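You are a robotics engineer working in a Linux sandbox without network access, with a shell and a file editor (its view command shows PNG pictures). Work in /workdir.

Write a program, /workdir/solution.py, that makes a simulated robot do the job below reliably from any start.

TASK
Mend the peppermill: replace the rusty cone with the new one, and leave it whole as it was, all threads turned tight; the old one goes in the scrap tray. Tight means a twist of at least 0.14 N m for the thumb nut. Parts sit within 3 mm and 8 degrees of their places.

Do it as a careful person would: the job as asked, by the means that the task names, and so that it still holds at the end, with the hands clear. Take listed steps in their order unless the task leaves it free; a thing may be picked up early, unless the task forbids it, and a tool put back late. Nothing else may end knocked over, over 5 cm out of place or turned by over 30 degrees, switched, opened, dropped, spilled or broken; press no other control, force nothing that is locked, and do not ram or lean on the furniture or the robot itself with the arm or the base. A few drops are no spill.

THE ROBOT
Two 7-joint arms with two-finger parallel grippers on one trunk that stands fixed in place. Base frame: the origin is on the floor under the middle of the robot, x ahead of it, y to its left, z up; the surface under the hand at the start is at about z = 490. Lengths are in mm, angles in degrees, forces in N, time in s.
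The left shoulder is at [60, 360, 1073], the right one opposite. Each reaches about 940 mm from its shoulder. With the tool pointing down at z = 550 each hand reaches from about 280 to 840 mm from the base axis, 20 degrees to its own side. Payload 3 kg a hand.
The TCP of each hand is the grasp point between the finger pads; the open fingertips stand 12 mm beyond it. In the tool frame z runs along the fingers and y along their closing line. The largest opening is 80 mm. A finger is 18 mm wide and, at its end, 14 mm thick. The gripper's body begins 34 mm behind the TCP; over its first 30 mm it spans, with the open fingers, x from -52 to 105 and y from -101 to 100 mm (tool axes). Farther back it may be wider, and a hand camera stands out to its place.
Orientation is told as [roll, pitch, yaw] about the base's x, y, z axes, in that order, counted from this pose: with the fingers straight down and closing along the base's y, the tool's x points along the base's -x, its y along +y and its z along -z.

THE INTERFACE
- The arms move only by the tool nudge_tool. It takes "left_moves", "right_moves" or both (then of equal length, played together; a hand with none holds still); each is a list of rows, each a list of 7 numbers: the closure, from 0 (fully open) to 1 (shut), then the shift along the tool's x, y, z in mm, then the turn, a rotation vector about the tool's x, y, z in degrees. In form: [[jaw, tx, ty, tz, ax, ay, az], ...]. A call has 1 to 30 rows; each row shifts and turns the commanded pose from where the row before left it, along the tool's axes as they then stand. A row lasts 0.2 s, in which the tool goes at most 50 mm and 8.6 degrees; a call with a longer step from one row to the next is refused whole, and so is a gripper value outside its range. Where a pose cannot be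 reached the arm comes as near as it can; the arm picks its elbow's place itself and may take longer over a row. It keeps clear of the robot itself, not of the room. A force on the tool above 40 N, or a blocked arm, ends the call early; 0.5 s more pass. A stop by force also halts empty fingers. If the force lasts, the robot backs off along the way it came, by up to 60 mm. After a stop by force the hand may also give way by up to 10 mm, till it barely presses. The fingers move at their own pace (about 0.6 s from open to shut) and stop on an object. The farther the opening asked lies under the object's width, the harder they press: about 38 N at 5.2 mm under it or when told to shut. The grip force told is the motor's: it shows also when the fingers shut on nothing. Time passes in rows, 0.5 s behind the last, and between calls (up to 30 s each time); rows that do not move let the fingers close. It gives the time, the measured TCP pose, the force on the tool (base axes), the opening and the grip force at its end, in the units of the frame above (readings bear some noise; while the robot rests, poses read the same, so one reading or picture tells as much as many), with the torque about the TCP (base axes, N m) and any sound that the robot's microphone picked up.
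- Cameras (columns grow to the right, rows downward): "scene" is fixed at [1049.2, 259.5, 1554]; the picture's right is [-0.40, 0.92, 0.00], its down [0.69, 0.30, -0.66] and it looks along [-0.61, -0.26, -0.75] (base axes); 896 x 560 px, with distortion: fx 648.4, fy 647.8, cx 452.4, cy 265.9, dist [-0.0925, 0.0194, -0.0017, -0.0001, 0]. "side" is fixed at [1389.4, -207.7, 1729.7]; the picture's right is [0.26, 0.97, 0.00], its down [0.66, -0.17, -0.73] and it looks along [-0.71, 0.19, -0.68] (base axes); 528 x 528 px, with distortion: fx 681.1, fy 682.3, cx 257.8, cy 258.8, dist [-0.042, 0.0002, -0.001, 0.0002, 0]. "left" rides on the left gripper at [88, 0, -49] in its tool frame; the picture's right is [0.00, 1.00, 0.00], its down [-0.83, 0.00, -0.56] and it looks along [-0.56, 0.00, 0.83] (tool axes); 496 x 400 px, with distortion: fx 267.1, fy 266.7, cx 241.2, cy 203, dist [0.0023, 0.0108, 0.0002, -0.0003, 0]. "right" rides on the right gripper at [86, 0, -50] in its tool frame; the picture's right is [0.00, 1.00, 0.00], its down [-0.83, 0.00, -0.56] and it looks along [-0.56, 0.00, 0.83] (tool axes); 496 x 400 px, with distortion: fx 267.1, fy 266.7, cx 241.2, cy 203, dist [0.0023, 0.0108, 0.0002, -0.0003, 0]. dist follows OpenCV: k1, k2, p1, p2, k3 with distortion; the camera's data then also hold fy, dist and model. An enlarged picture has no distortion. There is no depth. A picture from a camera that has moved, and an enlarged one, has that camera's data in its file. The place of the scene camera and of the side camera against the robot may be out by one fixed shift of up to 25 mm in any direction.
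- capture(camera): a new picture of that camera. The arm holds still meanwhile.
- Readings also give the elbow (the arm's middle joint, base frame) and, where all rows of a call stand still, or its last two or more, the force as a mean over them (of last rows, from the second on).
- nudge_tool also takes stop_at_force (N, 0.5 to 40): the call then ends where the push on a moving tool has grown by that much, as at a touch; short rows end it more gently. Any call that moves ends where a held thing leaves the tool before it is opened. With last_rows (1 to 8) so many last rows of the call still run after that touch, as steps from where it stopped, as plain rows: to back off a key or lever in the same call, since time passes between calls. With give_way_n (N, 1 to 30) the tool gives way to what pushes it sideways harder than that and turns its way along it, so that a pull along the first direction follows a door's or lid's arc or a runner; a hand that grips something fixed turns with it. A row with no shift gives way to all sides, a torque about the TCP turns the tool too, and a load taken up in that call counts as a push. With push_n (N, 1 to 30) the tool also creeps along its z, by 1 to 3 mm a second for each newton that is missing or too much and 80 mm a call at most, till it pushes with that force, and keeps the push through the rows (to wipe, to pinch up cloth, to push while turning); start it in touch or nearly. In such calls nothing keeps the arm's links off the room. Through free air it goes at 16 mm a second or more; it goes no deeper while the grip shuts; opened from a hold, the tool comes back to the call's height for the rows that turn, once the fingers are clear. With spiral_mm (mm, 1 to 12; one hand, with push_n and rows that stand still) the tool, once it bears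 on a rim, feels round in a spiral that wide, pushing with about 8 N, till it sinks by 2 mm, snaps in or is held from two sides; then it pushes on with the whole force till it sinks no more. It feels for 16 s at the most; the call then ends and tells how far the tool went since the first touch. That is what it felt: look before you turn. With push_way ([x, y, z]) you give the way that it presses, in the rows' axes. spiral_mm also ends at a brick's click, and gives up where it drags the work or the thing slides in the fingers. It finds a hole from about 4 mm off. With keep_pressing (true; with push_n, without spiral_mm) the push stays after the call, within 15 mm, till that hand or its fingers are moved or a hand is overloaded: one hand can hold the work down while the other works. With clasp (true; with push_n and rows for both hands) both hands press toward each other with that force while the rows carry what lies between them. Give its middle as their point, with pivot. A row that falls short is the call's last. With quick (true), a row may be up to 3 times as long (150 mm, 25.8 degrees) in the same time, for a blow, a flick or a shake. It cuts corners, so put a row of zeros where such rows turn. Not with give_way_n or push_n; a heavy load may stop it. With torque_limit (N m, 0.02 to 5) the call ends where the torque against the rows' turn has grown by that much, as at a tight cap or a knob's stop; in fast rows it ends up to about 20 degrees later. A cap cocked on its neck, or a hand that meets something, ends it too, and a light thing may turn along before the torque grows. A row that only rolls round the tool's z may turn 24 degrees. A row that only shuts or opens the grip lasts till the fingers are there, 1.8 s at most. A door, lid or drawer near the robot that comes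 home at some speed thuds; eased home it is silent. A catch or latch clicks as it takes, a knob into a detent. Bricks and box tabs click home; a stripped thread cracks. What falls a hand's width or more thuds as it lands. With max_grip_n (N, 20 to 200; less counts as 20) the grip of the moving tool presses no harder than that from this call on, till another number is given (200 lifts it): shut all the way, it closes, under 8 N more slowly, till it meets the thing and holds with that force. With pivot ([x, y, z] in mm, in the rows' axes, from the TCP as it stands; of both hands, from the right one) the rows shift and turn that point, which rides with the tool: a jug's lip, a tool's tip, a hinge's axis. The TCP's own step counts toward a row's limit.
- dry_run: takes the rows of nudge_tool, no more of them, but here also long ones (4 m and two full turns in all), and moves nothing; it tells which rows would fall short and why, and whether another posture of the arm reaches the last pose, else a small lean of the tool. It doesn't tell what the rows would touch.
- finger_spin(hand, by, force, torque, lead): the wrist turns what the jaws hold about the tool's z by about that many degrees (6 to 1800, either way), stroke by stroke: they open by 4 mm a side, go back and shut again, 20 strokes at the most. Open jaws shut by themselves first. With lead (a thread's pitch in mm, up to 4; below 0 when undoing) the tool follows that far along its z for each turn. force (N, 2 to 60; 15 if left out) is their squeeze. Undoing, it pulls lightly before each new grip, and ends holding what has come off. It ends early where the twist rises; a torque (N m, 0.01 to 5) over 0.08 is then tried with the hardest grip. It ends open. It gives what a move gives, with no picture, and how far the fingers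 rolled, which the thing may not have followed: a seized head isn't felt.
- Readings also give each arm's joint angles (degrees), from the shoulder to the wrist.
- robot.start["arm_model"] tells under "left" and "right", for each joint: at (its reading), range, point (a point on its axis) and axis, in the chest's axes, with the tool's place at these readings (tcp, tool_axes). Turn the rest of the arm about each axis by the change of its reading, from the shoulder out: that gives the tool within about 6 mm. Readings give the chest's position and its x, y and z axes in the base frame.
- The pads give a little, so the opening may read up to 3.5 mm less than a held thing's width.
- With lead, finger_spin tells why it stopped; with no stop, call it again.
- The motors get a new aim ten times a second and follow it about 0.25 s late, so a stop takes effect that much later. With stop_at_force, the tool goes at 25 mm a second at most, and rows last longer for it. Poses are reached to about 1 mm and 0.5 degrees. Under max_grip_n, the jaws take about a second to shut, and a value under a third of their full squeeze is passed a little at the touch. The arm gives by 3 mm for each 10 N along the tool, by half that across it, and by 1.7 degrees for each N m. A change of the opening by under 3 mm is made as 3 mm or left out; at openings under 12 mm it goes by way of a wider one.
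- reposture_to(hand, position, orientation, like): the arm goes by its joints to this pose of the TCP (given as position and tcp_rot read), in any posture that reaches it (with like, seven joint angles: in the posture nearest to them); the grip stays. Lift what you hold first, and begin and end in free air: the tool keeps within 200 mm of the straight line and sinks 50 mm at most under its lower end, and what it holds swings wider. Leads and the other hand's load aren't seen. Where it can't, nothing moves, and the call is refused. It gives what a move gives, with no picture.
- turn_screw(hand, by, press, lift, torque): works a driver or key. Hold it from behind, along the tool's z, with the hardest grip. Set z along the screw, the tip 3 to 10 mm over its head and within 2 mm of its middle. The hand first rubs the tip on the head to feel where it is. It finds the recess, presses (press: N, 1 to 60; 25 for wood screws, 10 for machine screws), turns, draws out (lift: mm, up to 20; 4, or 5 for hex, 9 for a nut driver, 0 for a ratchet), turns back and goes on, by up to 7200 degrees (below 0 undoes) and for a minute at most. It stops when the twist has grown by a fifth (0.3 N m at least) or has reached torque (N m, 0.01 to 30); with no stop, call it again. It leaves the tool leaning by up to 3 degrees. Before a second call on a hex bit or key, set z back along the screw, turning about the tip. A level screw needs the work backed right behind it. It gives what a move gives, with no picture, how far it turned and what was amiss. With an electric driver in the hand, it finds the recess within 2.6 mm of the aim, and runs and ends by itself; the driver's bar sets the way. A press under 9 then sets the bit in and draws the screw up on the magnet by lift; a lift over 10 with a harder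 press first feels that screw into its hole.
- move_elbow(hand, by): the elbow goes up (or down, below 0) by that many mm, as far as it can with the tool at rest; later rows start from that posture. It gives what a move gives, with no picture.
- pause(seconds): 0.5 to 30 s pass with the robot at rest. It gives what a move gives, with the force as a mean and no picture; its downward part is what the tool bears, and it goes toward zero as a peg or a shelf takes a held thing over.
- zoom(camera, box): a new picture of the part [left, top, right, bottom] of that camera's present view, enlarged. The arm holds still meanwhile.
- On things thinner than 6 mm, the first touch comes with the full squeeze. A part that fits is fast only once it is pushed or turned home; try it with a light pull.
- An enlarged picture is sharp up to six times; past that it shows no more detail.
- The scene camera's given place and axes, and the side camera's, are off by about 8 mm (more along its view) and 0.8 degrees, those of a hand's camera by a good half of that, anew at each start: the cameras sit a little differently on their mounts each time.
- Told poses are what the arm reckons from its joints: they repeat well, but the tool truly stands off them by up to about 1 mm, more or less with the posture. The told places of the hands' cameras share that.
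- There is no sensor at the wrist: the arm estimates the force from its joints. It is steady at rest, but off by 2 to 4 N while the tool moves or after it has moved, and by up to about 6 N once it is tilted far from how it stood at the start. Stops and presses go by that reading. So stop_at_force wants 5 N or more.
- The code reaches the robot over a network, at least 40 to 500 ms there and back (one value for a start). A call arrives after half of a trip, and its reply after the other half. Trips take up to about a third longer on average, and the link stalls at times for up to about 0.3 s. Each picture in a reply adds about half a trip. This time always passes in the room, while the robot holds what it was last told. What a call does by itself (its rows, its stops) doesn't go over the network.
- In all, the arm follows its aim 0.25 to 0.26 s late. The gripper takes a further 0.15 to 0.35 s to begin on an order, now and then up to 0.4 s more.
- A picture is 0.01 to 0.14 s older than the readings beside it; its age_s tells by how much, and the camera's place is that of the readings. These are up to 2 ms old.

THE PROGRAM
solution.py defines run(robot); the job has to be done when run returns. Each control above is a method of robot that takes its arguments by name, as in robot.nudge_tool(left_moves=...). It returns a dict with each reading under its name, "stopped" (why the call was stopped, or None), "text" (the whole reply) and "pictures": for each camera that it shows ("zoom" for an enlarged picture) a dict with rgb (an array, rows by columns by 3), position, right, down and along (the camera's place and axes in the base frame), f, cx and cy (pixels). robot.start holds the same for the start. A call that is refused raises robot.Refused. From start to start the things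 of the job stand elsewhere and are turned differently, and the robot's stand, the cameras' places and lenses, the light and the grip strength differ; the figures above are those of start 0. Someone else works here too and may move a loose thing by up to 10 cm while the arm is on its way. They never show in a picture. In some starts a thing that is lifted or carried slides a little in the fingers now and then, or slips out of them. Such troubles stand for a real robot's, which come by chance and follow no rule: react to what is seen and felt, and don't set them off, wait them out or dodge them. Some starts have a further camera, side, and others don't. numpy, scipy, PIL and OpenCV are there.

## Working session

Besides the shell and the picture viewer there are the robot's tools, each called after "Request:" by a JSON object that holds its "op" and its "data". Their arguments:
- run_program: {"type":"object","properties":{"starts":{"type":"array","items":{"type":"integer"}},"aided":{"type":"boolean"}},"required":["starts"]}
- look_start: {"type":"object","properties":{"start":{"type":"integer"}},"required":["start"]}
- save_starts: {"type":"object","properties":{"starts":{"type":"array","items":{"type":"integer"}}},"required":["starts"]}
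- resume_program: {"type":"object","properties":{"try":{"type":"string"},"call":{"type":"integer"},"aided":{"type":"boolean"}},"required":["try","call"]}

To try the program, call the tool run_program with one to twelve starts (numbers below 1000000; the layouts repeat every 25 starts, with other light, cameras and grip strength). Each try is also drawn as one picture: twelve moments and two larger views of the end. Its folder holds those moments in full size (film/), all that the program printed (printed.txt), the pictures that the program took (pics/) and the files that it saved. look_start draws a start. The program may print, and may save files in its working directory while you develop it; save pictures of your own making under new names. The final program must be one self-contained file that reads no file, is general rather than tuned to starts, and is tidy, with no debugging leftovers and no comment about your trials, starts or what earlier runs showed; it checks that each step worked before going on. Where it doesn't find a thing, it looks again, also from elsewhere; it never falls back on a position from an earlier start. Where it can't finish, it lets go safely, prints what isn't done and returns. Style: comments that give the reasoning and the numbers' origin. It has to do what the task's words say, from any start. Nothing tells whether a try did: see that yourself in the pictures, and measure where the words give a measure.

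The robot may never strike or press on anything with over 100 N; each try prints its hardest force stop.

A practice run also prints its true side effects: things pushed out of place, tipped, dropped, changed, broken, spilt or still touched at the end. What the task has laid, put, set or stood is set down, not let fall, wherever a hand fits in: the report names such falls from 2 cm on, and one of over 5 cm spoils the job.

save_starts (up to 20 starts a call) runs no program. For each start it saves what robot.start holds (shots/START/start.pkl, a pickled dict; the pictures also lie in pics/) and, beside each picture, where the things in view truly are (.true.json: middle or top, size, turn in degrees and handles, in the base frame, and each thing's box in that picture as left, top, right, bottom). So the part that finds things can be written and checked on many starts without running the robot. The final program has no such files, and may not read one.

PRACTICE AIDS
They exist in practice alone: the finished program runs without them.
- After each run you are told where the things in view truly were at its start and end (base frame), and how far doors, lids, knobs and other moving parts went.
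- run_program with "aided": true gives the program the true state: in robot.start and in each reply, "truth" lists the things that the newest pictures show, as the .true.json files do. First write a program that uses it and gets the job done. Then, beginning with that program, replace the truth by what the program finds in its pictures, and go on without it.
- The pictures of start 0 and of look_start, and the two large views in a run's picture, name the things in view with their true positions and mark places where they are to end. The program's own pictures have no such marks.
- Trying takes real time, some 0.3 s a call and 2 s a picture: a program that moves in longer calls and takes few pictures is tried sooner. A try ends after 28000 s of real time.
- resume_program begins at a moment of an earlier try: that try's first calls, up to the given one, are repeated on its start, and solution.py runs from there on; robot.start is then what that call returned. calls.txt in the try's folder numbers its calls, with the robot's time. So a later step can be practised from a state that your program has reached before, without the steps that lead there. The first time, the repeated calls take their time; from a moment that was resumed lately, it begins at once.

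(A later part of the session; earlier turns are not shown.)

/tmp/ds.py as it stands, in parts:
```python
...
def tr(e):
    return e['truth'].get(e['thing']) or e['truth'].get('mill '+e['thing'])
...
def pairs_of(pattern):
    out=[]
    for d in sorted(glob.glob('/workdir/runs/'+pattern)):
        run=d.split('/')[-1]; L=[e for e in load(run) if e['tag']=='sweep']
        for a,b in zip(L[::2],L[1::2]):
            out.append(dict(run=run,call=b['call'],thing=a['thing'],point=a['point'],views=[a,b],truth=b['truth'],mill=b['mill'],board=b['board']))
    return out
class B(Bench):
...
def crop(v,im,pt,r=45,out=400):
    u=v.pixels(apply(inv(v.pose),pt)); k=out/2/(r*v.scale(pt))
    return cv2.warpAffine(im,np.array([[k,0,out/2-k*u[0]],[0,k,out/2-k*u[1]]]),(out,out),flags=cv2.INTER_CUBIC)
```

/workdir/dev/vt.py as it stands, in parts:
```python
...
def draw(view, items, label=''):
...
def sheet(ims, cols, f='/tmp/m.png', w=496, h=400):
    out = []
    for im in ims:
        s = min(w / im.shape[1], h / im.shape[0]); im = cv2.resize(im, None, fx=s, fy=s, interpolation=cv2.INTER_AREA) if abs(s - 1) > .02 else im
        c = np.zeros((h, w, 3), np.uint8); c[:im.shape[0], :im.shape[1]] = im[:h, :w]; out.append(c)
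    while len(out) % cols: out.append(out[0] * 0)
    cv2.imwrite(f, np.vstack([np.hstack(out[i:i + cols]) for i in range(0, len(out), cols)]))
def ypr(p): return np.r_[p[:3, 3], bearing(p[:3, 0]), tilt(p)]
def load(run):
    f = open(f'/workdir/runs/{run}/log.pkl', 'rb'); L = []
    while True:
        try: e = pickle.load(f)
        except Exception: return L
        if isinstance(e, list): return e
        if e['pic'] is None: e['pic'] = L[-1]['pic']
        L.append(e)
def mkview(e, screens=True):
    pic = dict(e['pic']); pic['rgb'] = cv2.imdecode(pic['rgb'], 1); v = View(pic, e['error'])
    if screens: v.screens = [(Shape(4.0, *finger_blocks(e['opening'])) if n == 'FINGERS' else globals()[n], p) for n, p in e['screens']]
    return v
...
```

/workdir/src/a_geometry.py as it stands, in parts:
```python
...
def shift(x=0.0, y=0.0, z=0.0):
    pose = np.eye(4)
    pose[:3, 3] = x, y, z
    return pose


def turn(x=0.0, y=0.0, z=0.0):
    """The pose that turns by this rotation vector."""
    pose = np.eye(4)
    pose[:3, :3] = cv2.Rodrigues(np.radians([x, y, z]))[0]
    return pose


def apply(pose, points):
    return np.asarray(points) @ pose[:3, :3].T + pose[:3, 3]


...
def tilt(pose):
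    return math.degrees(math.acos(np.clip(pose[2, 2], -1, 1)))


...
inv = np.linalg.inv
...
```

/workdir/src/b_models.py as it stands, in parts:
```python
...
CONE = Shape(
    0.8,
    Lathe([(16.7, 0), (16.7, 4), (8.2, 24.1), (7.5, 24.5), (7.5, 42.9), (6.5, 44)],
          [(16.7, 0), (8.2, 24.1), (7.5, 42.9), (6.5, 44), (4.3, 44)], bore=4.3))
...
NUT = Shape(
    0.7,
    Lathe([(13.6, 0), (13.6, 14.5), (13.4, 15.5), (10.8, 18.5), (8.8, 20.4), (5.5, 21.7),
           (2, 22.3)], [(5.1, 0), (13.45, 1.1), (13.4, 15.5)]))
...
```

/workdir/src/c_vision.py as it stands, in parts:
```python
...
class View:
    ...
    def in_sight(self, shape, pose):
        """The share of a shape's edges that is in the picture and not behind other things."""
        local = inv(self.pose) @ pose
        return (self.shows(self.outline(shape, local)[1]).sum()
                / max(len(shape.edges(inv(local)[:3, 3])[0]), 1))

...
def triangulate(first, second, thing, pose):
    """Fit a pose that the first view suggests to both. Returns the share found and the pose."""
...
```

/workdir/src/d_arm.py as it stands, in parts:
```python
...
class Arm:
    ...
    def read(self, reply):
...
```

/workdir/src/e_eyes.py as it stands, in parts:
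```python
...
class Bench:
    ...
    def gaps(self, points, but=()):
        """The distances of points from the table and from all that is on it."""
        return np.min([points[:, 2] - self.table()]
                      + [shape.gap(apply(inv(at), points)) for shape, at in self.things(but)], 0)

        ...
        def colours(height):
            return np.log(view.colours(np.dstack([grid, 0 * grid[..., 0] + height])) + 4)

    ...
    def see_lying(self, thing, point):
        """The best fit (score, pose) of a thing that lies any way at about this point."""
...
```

```bash
cd /workdir; cat dev/debug.py dev/p3.py dev/p4.py dev/p5.py dev/res.sh dev/rec.sh /tmp/st.py /tmp/ds.py dev/sub.py
```

```text
# =========================================================================== dev logging
import pickle, time as _time
np.set_printoptions(suppress=True, precision=2, linewidth=200)
import resource
T0 = _time.time(); PK = open('log.pkl', 'wb'); STATE = dict(t=0.0, calls=0, truth={})
NAMES = {id(MILL): 'MILL', id(TRAY): 'TRAY', id(CONE): 'CONE', id(BRIDGE): 'BRIDGE', id(WHEEL): 'WHEEL', id(CRANK): 'CRANK', id(NUT): 'NUT', id(BOARD): 'BOARD'}
def _p(p): return '[%.2f %.2f %.2f y%.1f t%.1f]' % (*p[:3, 3], bearing(p[:3, 0]), tilt(p))
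OUT = open('log.txt', 'w')
def say(*a): print('%d|%.0f' % (STATE['calls'], STATE['t']), *a, file=OUT, flush=True)
class Spy:
    def __init__(s, robot): s.r = robot; s.start = robot.start; s.Refused = robot.Refused
    def __getattr__(s, k):
        f = getattr(s.r, k)
        def call(**kw):
            if _time.time() - T0 > STATE.get('limit', 2400): raise RuntimeError('watchdog')
            r = f(**kw); STATE['calls'] += 1; STATE['t'] = r.get('time_s', STATE['t']); STATE['reply'] = r
            for o in r.get('truth') or []:
                if isinstance(o, dict) and 'centre' in o: STATE['truth'][o['name']] = o
            if k == 'nudge_tool':
                extra = [l for l in r['text'].split('\n') if not l.startswith(('left_', 'right_', 'chest', 'time_s', 'left joints', 'right joints', 'stops so far'))]; extra = [l.replace('the force on the tool changed by as much as was asked; the commanded pose now lies on the row\'s line, as far along as the tool got', 'TOUCH') for l in extra]
                rows = kw.get('left_moves') or kw.get('right_moves')
                h = 'left' if 'left_moves' in kw else 'right'
                say((' N%d' if h == 'left' else ' R%d') % len(rows), {a: b for a, b in kw.items() if not a.endswith('moves')} or '', r[h + '_position'], r[h + '_tcp_rot'], 'F', r[h + '_wrist_force'], 'Tz', r[h + '_wrist_torque'][2], 'o', r[h + '_opening'], r[h + '_gripper_force'], extra or '')
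            return r
        return call
_vinit = View.__init__
def _vi(s, picture, error=np.eye(4)):
    _vinit(s, picture, error); s.picture, s.error, s.call = picture, error, STATE['calls']
View.__init__ = _vi
def record(tag, view, shape, pose, share, **kw):
    pic = None
    if STATE.get('lastview') != view.call: pic = dict(view.picture); pic['rgb'] = cv2.imencode('.png', pic['rgb'])[1]
    STATE['lastview'] = view.call
    b = STATE.get('bench')
    pickle.dump(dict(tag=tag, call=view.call, pic=pic, error=view.error, shape=NAMES.get(id(shape), 'PADS'), pose=pose, share=share,
                    screens=[(NAMES.get(id(s), 'FINGERS'), p) for s, p in view.screens], tool=b.arm.pose.copy(), opening=b.arm.opening, truth=dict(STATE['truth']), mill=b.mill, board=b.board, **kw), PK); PK.flush()
_locate = locate
def locate(view, shape, poses, *a, **kw):
    import sys
    t = _time.time(); share, pose = _locate(view, shape, poses, *a, **kw); who = sys._getframe(1).f_code.co_name
    say('SEE', who, NAMES.get(id(shape), 'PADS'), '%.2f' % share, _p(pose), '%.1fs' % (_time.time() - t)); record(who, view, shape, pose, share)
    return share, pose
_binit = Bench.__init__
def _bi(s, robot): _binit(s, robot); STATE['bench'] = s
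Bench.__init__ = _bi
_sinit = Setback.__init__
def _si(s, *a): _sinit(s, *a); say('SETBACK', *a)
Setback.__init__ = _si
_amove = Arm.move
def _am(s, *g):
    r = _amove(s, *g); d = inv(g[-1]) @ s.pose
    if np.linalg.norm(d[:3, 3]) > 0.7 or tilt(d) > 0.4: say('RESID', d[:3, 3], round(tilt(d), 2))
    return r
Arm.move = _am
def wrapped(fn):
    def run(robot):
        import traceback
        try: fn(Spy(robot))
        except Exception: say(traceback.format_exc()); print('EXC', traceback.format_exc().strip().split('\n')[-1][-200:])
        finally: say('END rss', resource.getrusage(0).ru_maxrss // 1024, 'cpu %.0f' % _time.process_time(), 'real %.0f' % (_time.time() - T0))
    return run
_see_hold = Bench.see_hold
def _sh(s):
    h = s.hold.copy(); _see_hold(s); f = lambda h: np.r_[apply(h, [0, 0, s.held.grip]), Rotation.from_matrix((h @ DOWN)[:3, :3]).as_euler('zyx', degrees=True)]
    say('HOLD', s.held.name, f(h), '->', f(s.hold))
Bench.see_hold = _sh
_refine = refine
def refine(view, shape, pose, *a, **kw):
    import sys
    share, p = _refine(view, shape, pose, *a, **kw); who = sys._getframe(1).f_code.co_name
    if who == 'see_hold': say('SEE tight', NAMES.get(id(shape)), '%.2f' % share, _p(p)); record('tight', view, shape, p, share)
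    return share, p
_insist = Handler.insist
def _in(s, step, *a):
    say('STEP', step.__name__, *[getattr(x, 'name', x) for x in a]); return _insist(s, step, *a)
Handler.insist = _in
_lower = Handler.lower
def _lo(s, *a, **k):
    r = _lower(s, *a, **k); say('CONTACT %.2f' % r); return r
Handler.lower = _lo
_cal = Bench.calibrate
def _ca(b):
    _cal(b); say('CAL', b.error[:3, 3], Rotation.from_matrix(b.error[:3, :3]).as_rotvec(degrees=True), _p(b.mill))
Bench.calibrate = _ca

_finit = Failure.__init__
def _fi(s, *a): _finit(s, *a); say('FAILURE', *a)
Failure.__init__ = _fi
for _n in ('set_on_table', 'turn_over', 'pick_up', 'drag', 'find_lost', 'search'):
    def _w(f, n=_n):
        def g(s, *a, **k):
            say('DO', n, *[getattr(x, 'name', '') for x in a[:1]]); return f(s, *a, **k)
        g.__name__ = n
        return g
    _c = Handler if _n in Handler.__dict__ else Bench
    setattr(_c, _n, _w(getattr(_c, _n)))
def _truth(part): return STATE['truth'].get(part.name) or STATE['truth'].get('mill ' + part.name) or {}
def _vs(part, pose):
    t = _truth(part)
    return 'truth %s tilt %s off %s' % (t.get('centre'), t.get('tilt'), (apply(pose, part.shape.middle) - t['centre']).round(1)) if t else 'no truth'
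_close = Handler.close_on
def _cl(s, part, pose, grasp):
    say('GRASP', part.name, _p(pose), 'tool', s.arm.coordinates(grasp), 'askew %.0f' % tilt(inv(grasp) @ pose @ DOWN), _vs(part, pose)); return _close(s, part, pose, grasp)
Handler.close_on = _cl
_sweep = sweep
def sweep(view, thing, point, half):
    r = _sweep(view, thing, point, half); record('sweep', view, thing.shape, r[0], 0.0, point=point, half=half, thing=thing.name); return r
_lying = Bench.see_lying
def _ly(s, thing, point):
    t = _time.time(); score, pose = _lying(s, thing, point)
    say('LYING', thing.name, 'at', point.round(0), 'score %.2f' % score, _p(pose), 'gap %.1f' % s.gaps(apply(pose, thing.shape.points)).min(), _vs(thing, pose), '%.0fs' % (_time.time() - t)); return score, pose
Bench.see_lying = _ly
_clues = Bench.clues
def _clu(s, thing, middle, fallen):
    look = s.look
    def spy(*a, **k):
        v = look(*a, **k); record('wide', v, thing.shape, shift(*middle), 0.0, thing=thing.name); return v
    s.look = spy
    try: return _clues(s, thing, middle, fallen)
    finally: del s.look
Bench.clues = _clu
_footing = Handler.footing
def _fo(s, part):
    r = _footing(s, part); say('FOOTING', None if r is None else round(tilt(r))); return r
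Handler.footing = _fo
for _n in ('proper_grasp', 'makeshift_grasp', 'free_place'):
    def _w(f, n=_n):
        def g(s, *a):
            t = _time.time(); r = f(s, *a)
            if _time.time() - t > 3 or r is None: say('PLAN', n, 'none' if r is None else 'ok', '%.1f' % (_time.time() - t))
            return r
        return g
    setattr(Handler, _n, _w(getattr(Handler, _n)))
run = wrapped(run)

# ---- dev fault injection: open the fingers at a random row of a carry
import random
INJ = dict(n=0, max=4, p=0.4, rng=None, on=False)
_travel = Bench.travel
def _tr(s, goal):
    if INJ['rng'] is None: INJ['rng'] = random.Random(int(s.home[0, 3] * 100) + SEED)
    INJ['on'] = bool(s.held) and INJ['n'] < INJ['max'] and np.linalg.norm(goal[:3, 3] - s.arm.aim[:3, 3]) > 120 and INJ['rng'].random() < INJ['p'] and s.arm.side == 'left' and not s.makeshift
    try: return _travel(s, goal)
    finally: INJ['on'] = False
Bench.travel = _tr
_play = Arm.play
def _pl(s, poses, **o):
    if not INJ['on']: return _play(s, poses, **o)
    INJ['on'] = False; INJ['n'] += 1
    k = INJ['rng'].randrange(0, min(len(poses), 27) - 2); rows = []
    for i, pose in enumerate(poses[:k + 3]):
        step = inv(s.aim) @ pose; s.aim = pose
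        rows.append([1.0 if i < k else 1 - (s.opening + 10) / 80, *step[:3, 3].tolist(), *Rotation.from_matrix(step[:3, :3]).as_rotvec(degrees=True).tolist()])
    say('INJECT', STATE['bench'].held.name, k, 'of', len(poses), 'at', poses[min(k + 1, len(poses) - 1)][:3, 3] - STATE['bench'].mill[:3, 3])
    s.read(s.robot.nudge_tool(left_moves=rows)); s.read(s.robot.nudge_tool(left_moves=[[1, 0, 0, 0, 0, 0, 0]]))
    return 'injected'
Arm.play = _pl
SEED = 4

# ---- dev: state dumps and resuming
_THINGS = {t.name: t for t in (nut, crank, wheel, bridge, old_cone, new_cone, tray)}
class _P(pickle.Pickler):
    def persistent_id(s, o): return o.name if isinstance(o, Thing) else None
class _U(pickle.Unpickler):
    def persistent_load(s, n): return _THINGS[n]
def _dump(s):
    if s.arm.side != 'left' or s.bare is None: return
    d = {k: v for k, v in vars(s).items() if k not in ('robot', 'arm', 'other', 'bare', 'lens')}
    d['_arms'] = [{k: v for k, v in vars(a).items() if k != 'robot'} for a in (s.arm, s.other)]
    d['_lens'] = {k: getattr(s.lens, k) for k in ('focal', 'centre', 'limit')}
    d['_bare'] = dict(zip(s.bare.__code__.co_freevars, [c.cell_contents for c in s.bare.__closure__]))
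    d['_step'] = STATE.get('step')
    _P(open('state_%d.pkl' % STATE['calls'], 'wb')).dump(d)
_in5 = Handler.insist
def _i5(s, step, *a):
    for i, st in enumerate(s.plan()):
        if st[1].__name__ == step.__name__ and tuple(st[2:]) == a: STATE['step'] = i
    return _in5(s, step, *a)
Handler.insist = _i5
for _c, _n in ((Bench, 'find_lost'), (Handler, 'proper_grasp')):
    def _w(f, n=_n):
        def g(s, *a): _dump(s); return f(s, *a)
        return g
    setattr(_c, _n, _w(getattr(_c, _n)))
def resume(path, last=99):
    def go(robot):
        STATE['calls'] = OFFSET
        d = _U(open(path, 'rb')).load(); m = Mender.__new__(Mender); STATE['bench'] = m; m.robot = robot
        m.arm, m.other = Arm.__new__(Arm), Arm.__new__(Arm)
        for a, v in zip((m.arm, m.other), d.pop('_arms')): vars(a).update(v); a.robot = robot
        m.lens = View.__new__(View); vars(m.lens).update(d.pop('_lens'))
        def mk(room, origin, cell): return lambda points: map_coordinates(room, ((points[:, :2] - origin) / cell + 1).T[::-1], order=1)
        m.bare = mk(**d.pop('_bare')); i = d.pop('_step'); vars(m).update(d)
        try:
            for st in m.plan()[i:i + last]: m.insist(*st[1:])
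            print('resumed steps done')
        except Failure as e: print('Stopped', e)
        m.withdraw()
    return wrapped(go)
#!/bin/bash
# dev/res.sh run call [steps]
cd /workdir; echo "OFFSET = ${4:-$2}; run = resume('/workdir/runs/$1/state_$2.pkl', ${3:-1})" > /tmp/res_tail.py; dev/build.sh dev/debug.py dev/p3.py dev/p5.py /tmp/res_tail.py
#!/bin/bash
for d in runs/$1; do echo "== $d"; grep -h "INJECT\|LYING\|SETBACK\|FAILURE\|PLAN\|FOOTING [^0]\|turn_over\|DO drag\|END\|Traceback\|GRASP.*askew [1-9]\|GRASP.* t[1-9][0-9]" $d/log.txt | sed -e 's/\([0-9][0-9]\)\.[0-9][0-9]\([] ]\)/\1\2/g; s/  */ /g; s/\.0,/,/g; s/\.0\]/]/g; s/score 0 /score 0 /' | cut -c1-${2:-200}; done
exec(open('/tmp/ds.py').read()); exec(open('/workdir/src/f_job.py').read())
class _U(pickle.Unpickler):
    def persistent_load(s, n): return THINGS[n]
def restore(run, call):
    f = glob.glob(f'/workdir/runs/{run}/**/state_{call}.pkl', recursive=True)[0]
    d = _U(open(f, 'rb')).load(); m = Mender.__new__(Mender)
    m.arm, m.other = Arm.__new__(Arm), Arm.__new__(Arm)
    for a, v in zip((m.arm, m.other), d.pop('_arms')): vars(a).update(v)
    m.lens = View.__new__(View); vars(m.lens).update(d.pop('_lens'))
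    def mk(room, origin, cell): return lambda points: map_coordinates(room, ((points[:, :2] - origin) / cell + 1).T[::-1], order=1)
    m.bare = mk(**d.pop('_bare')); d.pop('_step'); vars(m).update(d); return m
NM={id(v):k for k,v in dict(MILL=MILL,TRAY=TRAY,CONE=CONE,BRIDGE=BRIDGE,WHEEL=WHEEL,CRANK=CRANK,NUT=NUT,BOARD=BOARD).items()}
def worst(h,g,o,but=()):
    w=(99,'')
    for nm,pts in (('palm',PALM.points),('fing',np.vstack([b.surface(6.0) for b in finger_blocks(o)]))):
        P=apply(g,pts); w=min(w,(P[:,2].min()-h.table(),nm+'-table'),*[(s.gap(apply(inv(at),P)).min(),nm+'-'+NM[id(s)]) for s,at in h.things(but)])
    return round(w[0],1),w[1]
exec(open('/workdir/dev/vt.py').read())
THINGS={t.name:t for t in (nut,crank,wheel,bridge,old_cone,new_cone,tray)}
def pairs():
    out=[]
    for e in drops('023_*'):
        out.append(dict(run=e['run'],thing=e['part'],point=e['point'],views=e['views'],truth=e['truth'],mill=e['mill'],board=e['board']))
    for d in sorted(glob.glob('/workdir/runs/022_*')):
        run=d.split('/')[-1]; L=[e for e in load(run) if e['tag']=='sweep']
        for a,b in zip(L[::2],L[1::2]):
            out.append(dict(run=run,thing=a['thing'],point=a['point'],views=[a,b],truth=b['truth'],mill=b['mill'],board=b['board']))
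    return out
def tr(e):
    return e['truth'].get(e['thing']) or e['truth'].get('mill '+e['thing'])
def traypose(t): return shift(*t['centre'][:2],t['foot_top_z'][0])@turn(z=t['yaw'])
def pairs_of(pattern):
    out=[]
    for d in sorted(glob.glob('/workdir/runs/'+pattern)):
        run=d.split('/')[-1]; L=[e for e in load(run) if e['tag']=='sweep']
        for a,b in zip(L[::2],L[1::2]):
            out.append(dict(run=run,call=b['call'],thing=a['thing'],point=a['point'],views=[a,b],truth=b['truth'],mill=b['mill'],board=b['board']))
    return out
class B(Bench):
    def __init__(s,e):
        s.mill,s.board=e['mill'],e['board']; s.stack={}; s.loose={}; s.held=None; s.V=[mkview(v) for v in e['views']]
        if e['thing']=='scrap tray':
            for v in s.V: v.grain=max(v.grain,8)
        s.scr=[sc for sc in s.V[0].screens[1:]]
    def things(s,but=()): return s.scr+[(BOARD,s.board)]
    def two_sides(s,*a): return [0,1]
    def travel(s,i): s.i=i
    def look(s,*a,**k): return s.V[s.i]
def crop(v,im,pt,r=45,out=400):
    u=v.pixels(apply(inv(v.pose),pt)); k=out/2/(r*v.scale(pt))
    return cv2.warpAffine(im,np.array([[k,0,out/2-k*u[0]],[0,k,out/2-k*u[1]]]),(out,out),flags=cv2.INTER_CUBIC)
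import glob
def _find(a):
    hits = [f for f in sorted(glob.glob('/workdir/src/*.py')) for _ in range(open(f).read().count(a))]
    if len(hits) != 1: print('!!! NOT APPLIED', len(hits), repr(a[:90])); return None
    return hits[0]
def sub(a, b):
    f = _find(a)
    if f: s = open(f).read(); open(f, 'w').write(s.replace(a, b))
def between(a, b, new):
    f = _find(a)
    if f:
        s = open(f).read(); i = s.index(a); j = s.find(b, i + 1) if b else len(s)
        if j < 0: print('!!! NO END', repr(b)); return
        open(f, 'w').write(s[:i] + new + s[j:])
```

```bash
cd /workdir; grep -n "^26[0-9]|\|^27[0-2]|" runs/032_start1/log.txt | cut -c1-330; grep -n "HOLD\|GRASP\|LYING" runs/032_start1/log.txt | grep crank | cut -c1-260
```

```text
361:260|711 SEE see_close BRIDGE 0.78 [626.79 133.03 771.84 y104.2 t0.3] 0.5s
362:260|711 GRASP bridge [626.79 133.03 771.84 y104.2 t0.3] tool [615.93 175.73 783.63 -75.79 -11.86  -3.2 ] askew 12 truth [627.0, 131.0, 776.0] tilt 0 off [-0.2  2.1  2.3]
363:261|713  N4  [614.5, 181.7, 810.6] [0.1, -12.4, -75.9] F [-1.0, -1.4, 2.0] Tz 0.12 o 35.0 0.0 
364:262|716  N7 {'stop_at_force': 7.0} [616.5, 175.1, 784.1] [0.1, -12.4, -75.9] F [-1.6, 0.9, 1.9] Tz -0.04 o 35.0 0.0 
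365:263|717  N2  [616.5, 175.1, 784.1] [0.1, -12.4, -75.9] F [-1.6, 0.5, 2.2] Tz -0.03 o 35.0 0.1 
366:264|718  N1  [616.3, 175.0, 784.0] [0.0, -12.4, -75.9] F [-1.8, 0.3, 3.4] Tz -0.06 o 21.4 39.4 
367:265|720  N7 {'stop_at_force': 9.0} [614.6, 181.1, 810.8] [0.1, -12.3, -75.9] F [0.5, -0.3, -1.4] Tz -0.29 o 21.4 38.7 
368:266|720 SEE tight BRIDGE 0.58 [625.45 138.96 797.78 y104.2 t0.4]
369:266|720 SEE see_hold BRIDGE 0.67 [626.47 135.03 796.91 y103.9 t0.4] 0.5s
370:266|720 HOLD bridge [-42.69   0.06   6.99 179.91  12.12  -0.19] -> [ -46.52    0.25    9.52 -179.76   11.95    0.01]
371:266|720 DO set_on_table bridge
372:266|720 FOOTING 0
373:267|724  N10  [480.0, 116.3, 834.6] [0.1, -12.0, -75.7] F [-0.4, -1.5, 0.2] Tz -0.09 o 21.4 39.1 
374:267|724 RESID [-0.32  0.35  0.82] 0.12
375:268|727  N9 {'stop_at_force': 6.0} [479.9, 116.3, 794.7] [0.1, -12.0, -75.7] F [0.2, -0.9, 0.5] Tz 0.12 o 21.4 39.2 
376:269|730  N8 {'stop_at_force': 6.0} [479.7, 116.5, 784.2] [0.1, -12.0, -75.7] F [0.1, -1.7, -0.5] Tz -0.13 o 21.4 38.6 ['stopped in row 8 (left hand): the force on the tool passed its limit at 40 N (the readings are from after the stop); the commanded pose is now the measured one']
377:269|730 CONTACT -1.14
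378:270|731  N1  [479.6, 116.6, 784.2] [0.1, -12.0, -75.7] F [-0.5, -0.8, 0.4] Tz -0.15 o 35.5 0.1 
379:271|733  N5  [479.7, 117.0, 838.9] [0.1, -12.0, -75.7] F [-0.9, -0.6, -0.3] Tz -0.07 o 35.5 0.0 
380:271|733 DO pick_up bridge
381:272|735  N8  [491.7, 70.7, 840.1] [0.1, 0.0, -75.9] F [-1.1, -0.8, 0.1] Tz -0.08 o 41.5 0.1 
125:97|214 GRASP crank [763.42 102.60 926.75 y-112.6 t0.0] tool [ 763.42  102.6   940.25 -112.59    0.      0.  ] askew 0 truth [747.0, 65.0, 944.0] tilt 4 off [1.2 0.9 2.7]
133:103|226 HOLD crank [ 0.21 -0.02  0.05  0.19 -0.1  -0.2 ] -> [-0.68  0.37 -0.1   0.11  3.01 -0.21]
148:112|249 LYING crank at [601. 215. 793.] score 0.68 [603.17 214.32 771.27 y-157.9 t2.5] gap 0.0 truth [566.0, 199.0, 789.0] tilt 3 off [-0.4  0.1  0.5] 41s
151:114|277 GRASP crank [603.36 214.47 771.21 y-157.8 t2.0] tool [ 602.93  214.29  784.7  -157.77    0.79   -1.8 ] askew 0 truth [566.0, 199.0, 789.0] tilt 3 off [-0.   0.2  0.8]
159:120|286 HOLD crank [-0.26  0.01 -0.71  0.07 -0.24  0.05] -> [-0.51  0.4  -0.62  0.52  0.81 -0.14]
432:307|798 GRASP crank [603.56 214.62 771.38 y-158.7 t2.0] tool [ 603.11  214.47  784.87 -158.71    0.66   -1.93] askew 0 truth [566.0, 200.0, 789.0] tilt 3 off [-0.1 -0.   0.9]
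443:315|811 HOLD crank [-0.29  0.   -0.18 -0.1  -0.06  0.02] -> [-0.62  0.3  -0.15 -0.06  0.83  0.41]
```

```bash
cd /workdir; dev/rec.sh '032_start6' 200 | grep -v "score 0\.[0-2]\|score -" | tail -22; cat dev/vt.py | head -60
```

```text
221|503 SETBACK the bridge slipped out of the fingers
228|516 LYING bridge at [570. 174. 793.] score 0.80 [551 167 770 y14.0 t0] gap 0.0 truth [552, 168, 776] tilt 0 off [-0.1 -0.1 1.4] 27s
235|548 INJECT bridge 9 of 21 at [-134. 96 191.3 ]
237|553 SETBACK the bridge slipped out of the fingers
244|567 LYING bridge at [647. 128. 793.] score 0.75 [634 109 783 y51.5 t15.6] gap 0.0 truth [633, 110, 788] tilt 15 off [-0.3 -0.4 1.6] 20s
244|567 PLAN proper_grasp none 0.0
244|567 PLAN makeshift_grasp ok 3.5
247|595 GRASP bridge [634 110 782 y51.5 t14.8] tool [658 144 804 48 -12 -1.57] askew 20 truth [633, 110, 788] tilt 15 off [-0.2 0.3 1.1]
252|605 SETBACK the bridge slipped out of the fingers
259|621 LYING bridge at [648. 135. 793.] score 0.75 [639 119 784 y54.9 t18.2] gap 0.0 truth [637, 119, 790] tilt 18 off [ 0.1 -0. 1. ] 29s
259|621 PLAN proper_grasp none 0.0
262|647 GRASP bridge [639 119 784 y54.9 t17.5] tool [661 155 804 53 -1.39 -15] askew 4 truth [637, 119, 790] tilt 18 off [0.4 0.4 0.6]
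341|809 SETBACK the thumb nut did not meet the spindle
348|819 SETBACK the thumb nut did not meet the spindle
355|830 SETBACK the thumb nut did not meet the spindle
362|840 SETBACK the thumb nut did not meet the spindle
369|850 SETBACK the thumb nut did not meet the spindle
376|860 SETBACK the thumb nut did not meet the spindle
376|860 FAILURE six attempts failed
376|860 INJECT thumb nut 13 of 21 at [-155 14 176]
378|866 SETBACK the thumb nut slipped out of the fingers
380|872 END rss 207 cpu 102 real 606
import sys, json, glob, pickle, time
exec(''.join(open(f'/workdir/src/{n}.py').read() for n in ('a_geometry', 'b_models', 'b2_parts', 'c_vision', 'd_arm', 'e_eyes')))
np.set_printoptions(suppress=True, precision=2, linewidth=170)
def loadpic(run, n):
    f = glob.glob(f'/workdir/runs/{run}/pics/{n:03d}_*.png')[0]; j = json.load(open(f[:-4] + '.json'))
    j = j.get('camera', j) if not 'position' in j else j
    j['rgb'] = cv2.imread(f)[:, :, ::-1]; return j
def draw(view, items, label=''):
    im = view.rgb[:, :, ::-1].copy()
    for shape, pose in items:
        P, uv, n = view.outline(shape, inv(view.pose) @ pose)
        if not len(P): continue
        s = view.scale(apply(pose, shape.middle)); tol = 2 * max(0.15 * s, .5)
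        off, w = view.edges_near(uv, n, max(.4 * s, 1.6))
        for u, o, ww in zip(uv, off, w):
            cv2.circle(im, tuple(np.round(u * 8).astype(int).clip(-9999, 9999).tolist()), 9, (0, 255, 0) if ww > .4 and abs(o) < tol else (0, 0, 255), -1, cv2.LINE_AA, 3)
    cv2.putText(im, label, (4, 16), 0, .5, (255, 0, 255), 2)
    return im
def sheet(ims, cols, f='/tmp/m.png', w=496, h=400):
    out = []
    for im in ims:
        s = min(w / im.shape[1], h / im.shape[0]); im = cv2.resize(im, None, fx=s, fy=s, interpolation=cv2.INTER_AREA) if abs(s - 1) > .02 else im
        c = np.zeros((h, w, 3), np.uint8); c[:im.shape[0], :im.shape[1]] = im[:h, :w]; out.append(c)
    while len(out) % cols: out.append(out[0] * 0)
    cv2.imwrite(f, np.vstack([np.hstack(out[i:i + cols]) for i in range(0, len(out), cols)]))
def ypr(p): return np.r_[p[:3, 3], bearing(p[:3, 0]), tilt(p)]
def load(run):
    f = open(f'/workdir/runs/{run}/log.pkl', 'rb'); L = []
    while True:
        try: e = pickle.load(f)
        except Exception: return L
        if isinstance(e, list): return e
        if e['pic'] is None: e['pic'] = L[-1]['pic']
        L.append(e)
def mkview(e, screens=True):
    pic = dict(e['pic']); pic['rgb'] = cv2.imdecode(pic['rgb'], 1); v = View(pic, e['error'])
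    if screens: v.screens = [(Shape(4.0, *finger_blocks(e['opening'])) if n == 'FINGERS' else globals()[n], p) for n, p in e['screens']]
    return v
def multifit(V, shape, pose, spread, reaches=(3, 2, 1.5, 1, .6, .4)):
    x, s = fit([(v, shape) for v in V], lambda x: [inv(v.pose) @ varied(pose, x) for v in V], spread, reaches)
    return s, varied(pose, x)
def drops(pattern):
    out = []
    for d in sorted(glob.glob(f'/workdir/runs/{pattern}')):
        f = open(d + '/drops.pkl', 'rb')
        while True:
            try: e = pickle.load(f)
            except Exception: break
            e['run'] = d.split('/')[-1]; out.append(e)
    return out
```

```bash
cd /workdir; grep "thumb nut\| NUT " runs/032_start6/log.txt | grep -v "see_on_spindle\|score 0\.[0-2]\|score -" | cut -c1-210 | head -40
```

```text
32|80 STEP park thumb nut
89|202 SEE tight NUT 0.85 [766.61 13.84 961.57 y46.2 t0.6]
89|202 SEE see_hold NUT 0.84 [766.58 13.73 961.65 y46.2 t0.6] 0.2s
89|202 HOLD thumb nut [ 0.3   0.01  0.03 32.72  0.1   0.1 ] -> [ 0.63  0.14 -0.57 32.72 -0.46  0.07]
89|202 DO set_on_table thumb nut
89|202 INJECT thumb nut 3 of 21 at [-59.74   5.85 191.57]
91|206 SETBACK the thumb nut slipped out of the fingers
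91|206 DO pick_up thumb nut
91|206 DO find_lost thumb nut
95|212 DO search thumb nut
101|224 LYING thumb nut at [729.  34. 896.] score 0.59 [716.44 18.74 919.33 y140.1 t179.5] gap -3.0 truth [716.0, 18.0, 913.0] tilt 0 off [ 0.3  0.7 -4.8] 8s
103|236 SEE see_close NUT 0.69 [716.44 19.16 919.37 y144.1 t179.9] 0.3s
103|236 GRASP thumb nut [716.44 19.16 919.37 y144.1 t179.9] tool [716.43  19.17 914.37 -50.94   6.15   5.08] askew 172 truth [716.0, 18.0, 913.0] tilt 0 off [ 0.4  1.2 -4.8]
109|246 SEE tight NUT 0.66 [718.40 16.39 947.43 y144.3 t179.5]
109|246 SEE see_hold NUT 0.68 [720.57 13.32 943.25 y143.9 t177.8] 0.5s
109|246 HOLD thumb nut [  -0.81    0.04    9.11 -165.05    8.03  179.67] -> [  -0.96    0.6     9.32 -164.81    8.49  179.53]
109|246 DO set_on_table thumb nut
109|246 DO turn_over thumb nut
112|254 SEE tight NUT 0.66 [566.90 5.44 1000.34 y175.3 t91.4]
112|254 SEE see_hold NUT 0.68 [566.83 4.32 1001.28 y173.0 t92.0] 0.5s
112|254 HOLD thumb nut [  -0.96    0.6     9.32 -164.81    8.49  179.53] -> [  -1.2     0.79    9.19 -164.85    8.62  179.56]
118|275 DO set_on_table thumb nut
124|292 DO pick_up thumb nut
126|297 SEE see_close NUT 0.70 [609.91 34.41 771.52 y-105.0 t0.3] 0.1s
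128|301 SEE see_close NUT 0.73 [609.66 33.75 772.23 y-105.0 t0.4] 0.1s
128|301 GRASP thumb nut [609.66 33.75 772.23 y-105.0 t0.4] tool [609.6   33.68 786.73  45.01   0.29  -0.26] askew 0 truth [606.0, 31.0, 781.0] tilt 180 off [3.6 2.7 2.4]
134|310 SEE tight NUT 0.54 [609.77 33.25 800.73 y-105.0 t0.2]
134|310 SEE see_hold NUT 0.75 [606.61 29.80 805.07 y-105.0 t0.1] 0.3s
134|310 HOLD thumb nut [  0.71   0.02  -0.64 150.19   0.21   0.18] -> [  4.77   0.2   -5.02 150.23   0.52   0.32]
134|310 DO set_on_table thumb nut
325|779 DO pick_up thumb nut
327|784 SEE see_close NUT 0.71 [610.30 33.19 771.56 y-150.2 t0.2] 0.1s
329|788 SEE see_close NUT 0.73 [609.49 32.93 772.41 y-150.2 t0.4] 0.1s
329|788 GRASP thumb nut [609.49 32.93 772.41 y-150.2 t0.4] tool [609.42  32.85 786.91  44.79   0.29  -0.28] askew 0 truth [606.0, 29.0, 781.0] tilt 180 off [3.4 3.9 2.6]
337|801 SEE tight NUT 0.52 [765.91 14.78 965.84 y-116.2 t0.4]
337|801 SEE see_hold NUT 0.75 [765.01 10.39 970.22 y-116.2 t0.7] 0.3s
337|801 HOLD thumb nut [  -0.2    -0.03   -0.01 -165.09    0.1    -0.31] -> [   3.98   -0.15   -4.39 -165.07    0.22   -0.62]
341|809 SETBACK the thumb nut did not meet the spindle
344|811 SEE tight NUT 0.77 [765.27 10.54 969.26 y-116.2 t0.8]
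344|811 SEE see_hold NUT 0.75 [765.29 10.61 969.19 y-116.2 t0.8] 0.4s
```

```bash
cd /workdir; cat > /tmp/t1.py <<'E'
exec(open('/tmp/ds.py').read())
P=[e for e in pairs_of('032_start6') if e['thing']=='thumb nut' and e['call']==101]
e=P[0]; b=B(e); sc,pose=b.see_lying(nut,e['point']); print(sc,ypr(pose))
t=tr(e); print(t)
ims=[]
V=b.V
tw=pose@shift(z=15.5)@turn(x=180)
for p in (pose,tw):
    for a,c in (V,V[::-1]):
        s,q=triangulate(a,c,nut,p); print(round(s,2),ypr(q),b.gaps(apply(q,NUT.points)).min(),[v.in_sight(NUT,q) for v in V])
    ims+=[crop(v,draw(v,[(NUT,q)]),apply(q,NUT.middle),r=30) for v in V]
sheet(ims,4,w=400,h=400)
E
python3 /tmp/t1.py
```

```text
0.5860201268093121 [716.44  18.74 921.33 140.06 179.47]
{'name': 'thumb nut', 'centre': [716.0, 18.0, 913.0], 'size': [27.0, 27.0, 22.0], 'yaw': -164.0, 'tilt': 0, 'foot_top_z': [902.0, 924.0]}
0.65 [716.44  18.73 919.32 140.07 179.47] -2.947693357756421 [np.float64(1.0), np.float64(1.0)]
0.65 [716.43  18.73 919.31 140.07 179.47] -2.938883001836871 [np.float64(1.0), np.float64(1.0)]
0.83 [716.27  18.62 902.62 140.05   0.59] 0.24554482370922415 [np.float64(1.0), np.float64(1.0)]
0.84 [716.27  18.62 902.62 140.05   0.59] 0.2393193021047182 [np.float64(1.0), np.float64(1.0)]
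```

View /tmp/m.png

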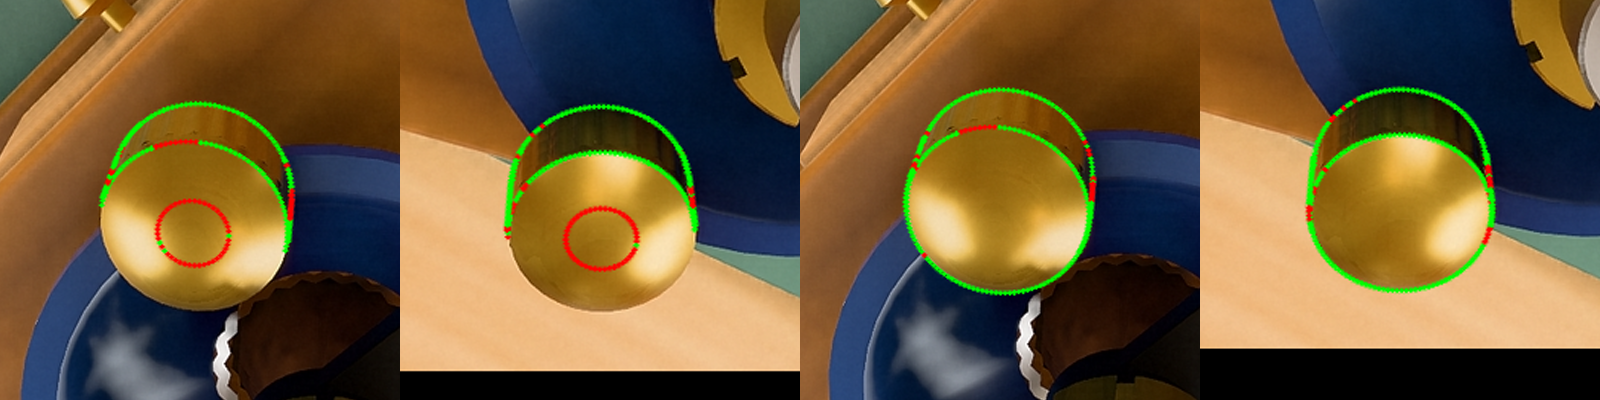

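```bash
cd /workdir; cat > /tmp/t2.py <<'E'
exec(open('/tmp/ds.py').read())
import os
out=[]; ims=[]
for d in sorted(glob.glob('/workdir/runs/0[23]*_start*')):
    run=d.split('/')[-1]
    if not os.path.exists(d+'/log.pkl'): continue
    try: L=load(run)
    except Exception: continue
    seen=set()
    for e in L:
        if e['shape']!='CONE' or e['tag']!='see_close' or e['share']<0.45: continue
        c=apply(e['pose'],CONE.middle)
        T={n:np.linalg.norm(c-t['centre']) for n,t in e['truth'].items() if 'cone' in n}
        if not T: continue
        n=min(T,key=T.get)
        if T[n]>12 or n in seen: continue
        seen.add(n)
        v=mkview(e); pts=CONE.points[CONE.points[:,2]>2]; eye=apply(inv(e['pose']),v.pose[:3,3])
        pts=pts*[.85,.85,1]
        col=np.log(v.colours(apply(e['pose'],pts))+8)
        m=np.median(col[:,0]-col[:,2]); g=np.median(col[:,0]-col[:,1])
        print(run,n,'%.2f %.2f  q25 %.2f lum %.0f'%(m,g,np.quantile(col[:,0]-col[:,2],.25),np.exp(np.median(col[:,1]))-8), 'tilt %.0f'%tilt(e['pose']))
        ims.append(crop(v,v.rgb[:,:,::-1].copy(),c,r=32,out=130))
sheet(ims,12,w=130,h=130)
E
python3 /tmp/t2.py | sort -k2,2 -k4,4n | head -80
```

```text
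021_start0 new cone -0.08 -0.33  q25 -0.13 lum 81 tilt 0
024_start5 new cone -0.06 -0.28  q25 -0.11 lum 85 tilt 0
026_start5 new cone -0.06 -0.29  q25 -0.14 lum 92 tilt 0
021_start5 new cone -0.05 -0.18  q25 -0.15 lum 116 tilt 1
024_start2 new cone -0.04 -0.21  q25 -0.07 lum 100 tilt 0
032_start9 new cone -0.01 -0.19  q25 -0.05 lum 103 tilt 0
021_start2 new cone -0.00 -0.15  q25 -0.08 lum 115 tilt 0
021_start9 new cone 0.01 -0.18  q25 -0.03 lum 103 tilt 0
022_start6 new cone 0.02 -0.19  q25 0.00 lum 100 tilt 0
024_start23 new cone 0.03 -0.19  q25 -0.05 lum 123 tilt 0
026_start7 new cone 0.03 -0.22  q25 -0.02 lum 85 tilt 0
024_start14 new cone 0.04 -0.23  q25 0.00 lum 103 tilt 0
024_start8 new cone 0.04 -0.19  q25 -0.02 lum 84 tilt 0
021_start7 new cone 0.06 -0.21  q25 -0.03 lum 90 tilt 0
032_start6 new cone 0.06 -0.24  q25 0.00 lum 94 tilt 0
021_start6 new cone 0.07 -0.26  q25 0.02 lum 86 tilt 0
026_start8 new cone 0.08 -0.21  q25 0.04 lum 89 tilt 0
021_start3 new cone 0.10 -0.11  q25 -0.06 lum 111 tilt 0
021_start8 new cone 0.10 -0.26  q25 0.01 lum 81 tilt 0
021_start1 new cone 0.14 -0.14  q25 0.02 lum 95 tilt 0
021_start12 new cone 0.15 -0.15  q25 0.05 lum 90 tilt 0
022_start1 new cone 0.16 -0.03  q25 0.07 lum 108 tilt 0
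032_start11 new cone 0.17 0.03  q25 0.03 lum 126 tilt 0
021_start13 new cone 0.19 -0.15  q25 0.12 lum 81 tilt 0
022_start10 new cone 0.19 0.09  q25 0.12 lum 129 tilt 104
021_start11 new cone 0.22 0.03  q25 0.04 lum 147 tilt 0
032_start1 new cone 0.24 -0.02  q25 -0.03 lum 110 tilt 0
022_start4 new cone 0.26 0.14  q25 0.14 lum 126 tilt 104
032_start4 new cone 0.27 0.13  q25 0.13 lum 136 tilt 104
026_start16 new cone 0.43 0.19  q25 -0.03 lum 139 tilt 0
024_start23 rusty cone 0.85 0.45  q25 0.72 lum 123 tilt 57
032_start4 rusty cone 0.92 0.51  q25 0.84 lum 85 tilt 0
032_start9 rusty cone 0.92 0.48  q25 0.84 lum 82 tilt 0
026_start16 rusty cone 1.00 0.51  q25 0.90 lum 75 tilt 0
024_start2 rusty cone 1.02 0.52  q25 0.92 lum 72 tilt 0
022_start10 rusty cone 1.05 0.53  q25 0.91 lum 57 tilt 0
026_start7 rusty cone 1.07 0.52  q25 0.89 lum 60 tilt 0
032_start1 rusty cone 1.11 0.51  q25 1.02 lum 70 tilt 0
022_start4 rusty cone 1.12 0.56  q25 0.89 lum 52 tilt 0
022_start6 rusty cone 1.12 0.53  q25 1.04 lum 75 tilt 0
024_start8 rusty cone 1.12 0.51  q25 1.04 lum 60 tilt 0
026_start5 rusty cone 1.17 0.53  q25 0.91 lum 48 tilt 0
024_start5 rusty cone 1.19 0.53  q25 0.91 lum 50 tilt 0
022_start1 rusty cone 1.22 0.53  q25 1.05 lum 54 tilt 0
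024_start14 rusty cone 1.29 0.57  q25 1.19 lum 60 tilt 0
032_start11 rusty cone 1.29 0.56  q25 1.13 lum 62 tilt 0
032_start6 rusty cone 1.33 0.57  q25 1.15 lum 53 tilt 0
026_start8 rusty cone 1.38 0.56  q25 1.17 lum 44 tilt 0
```

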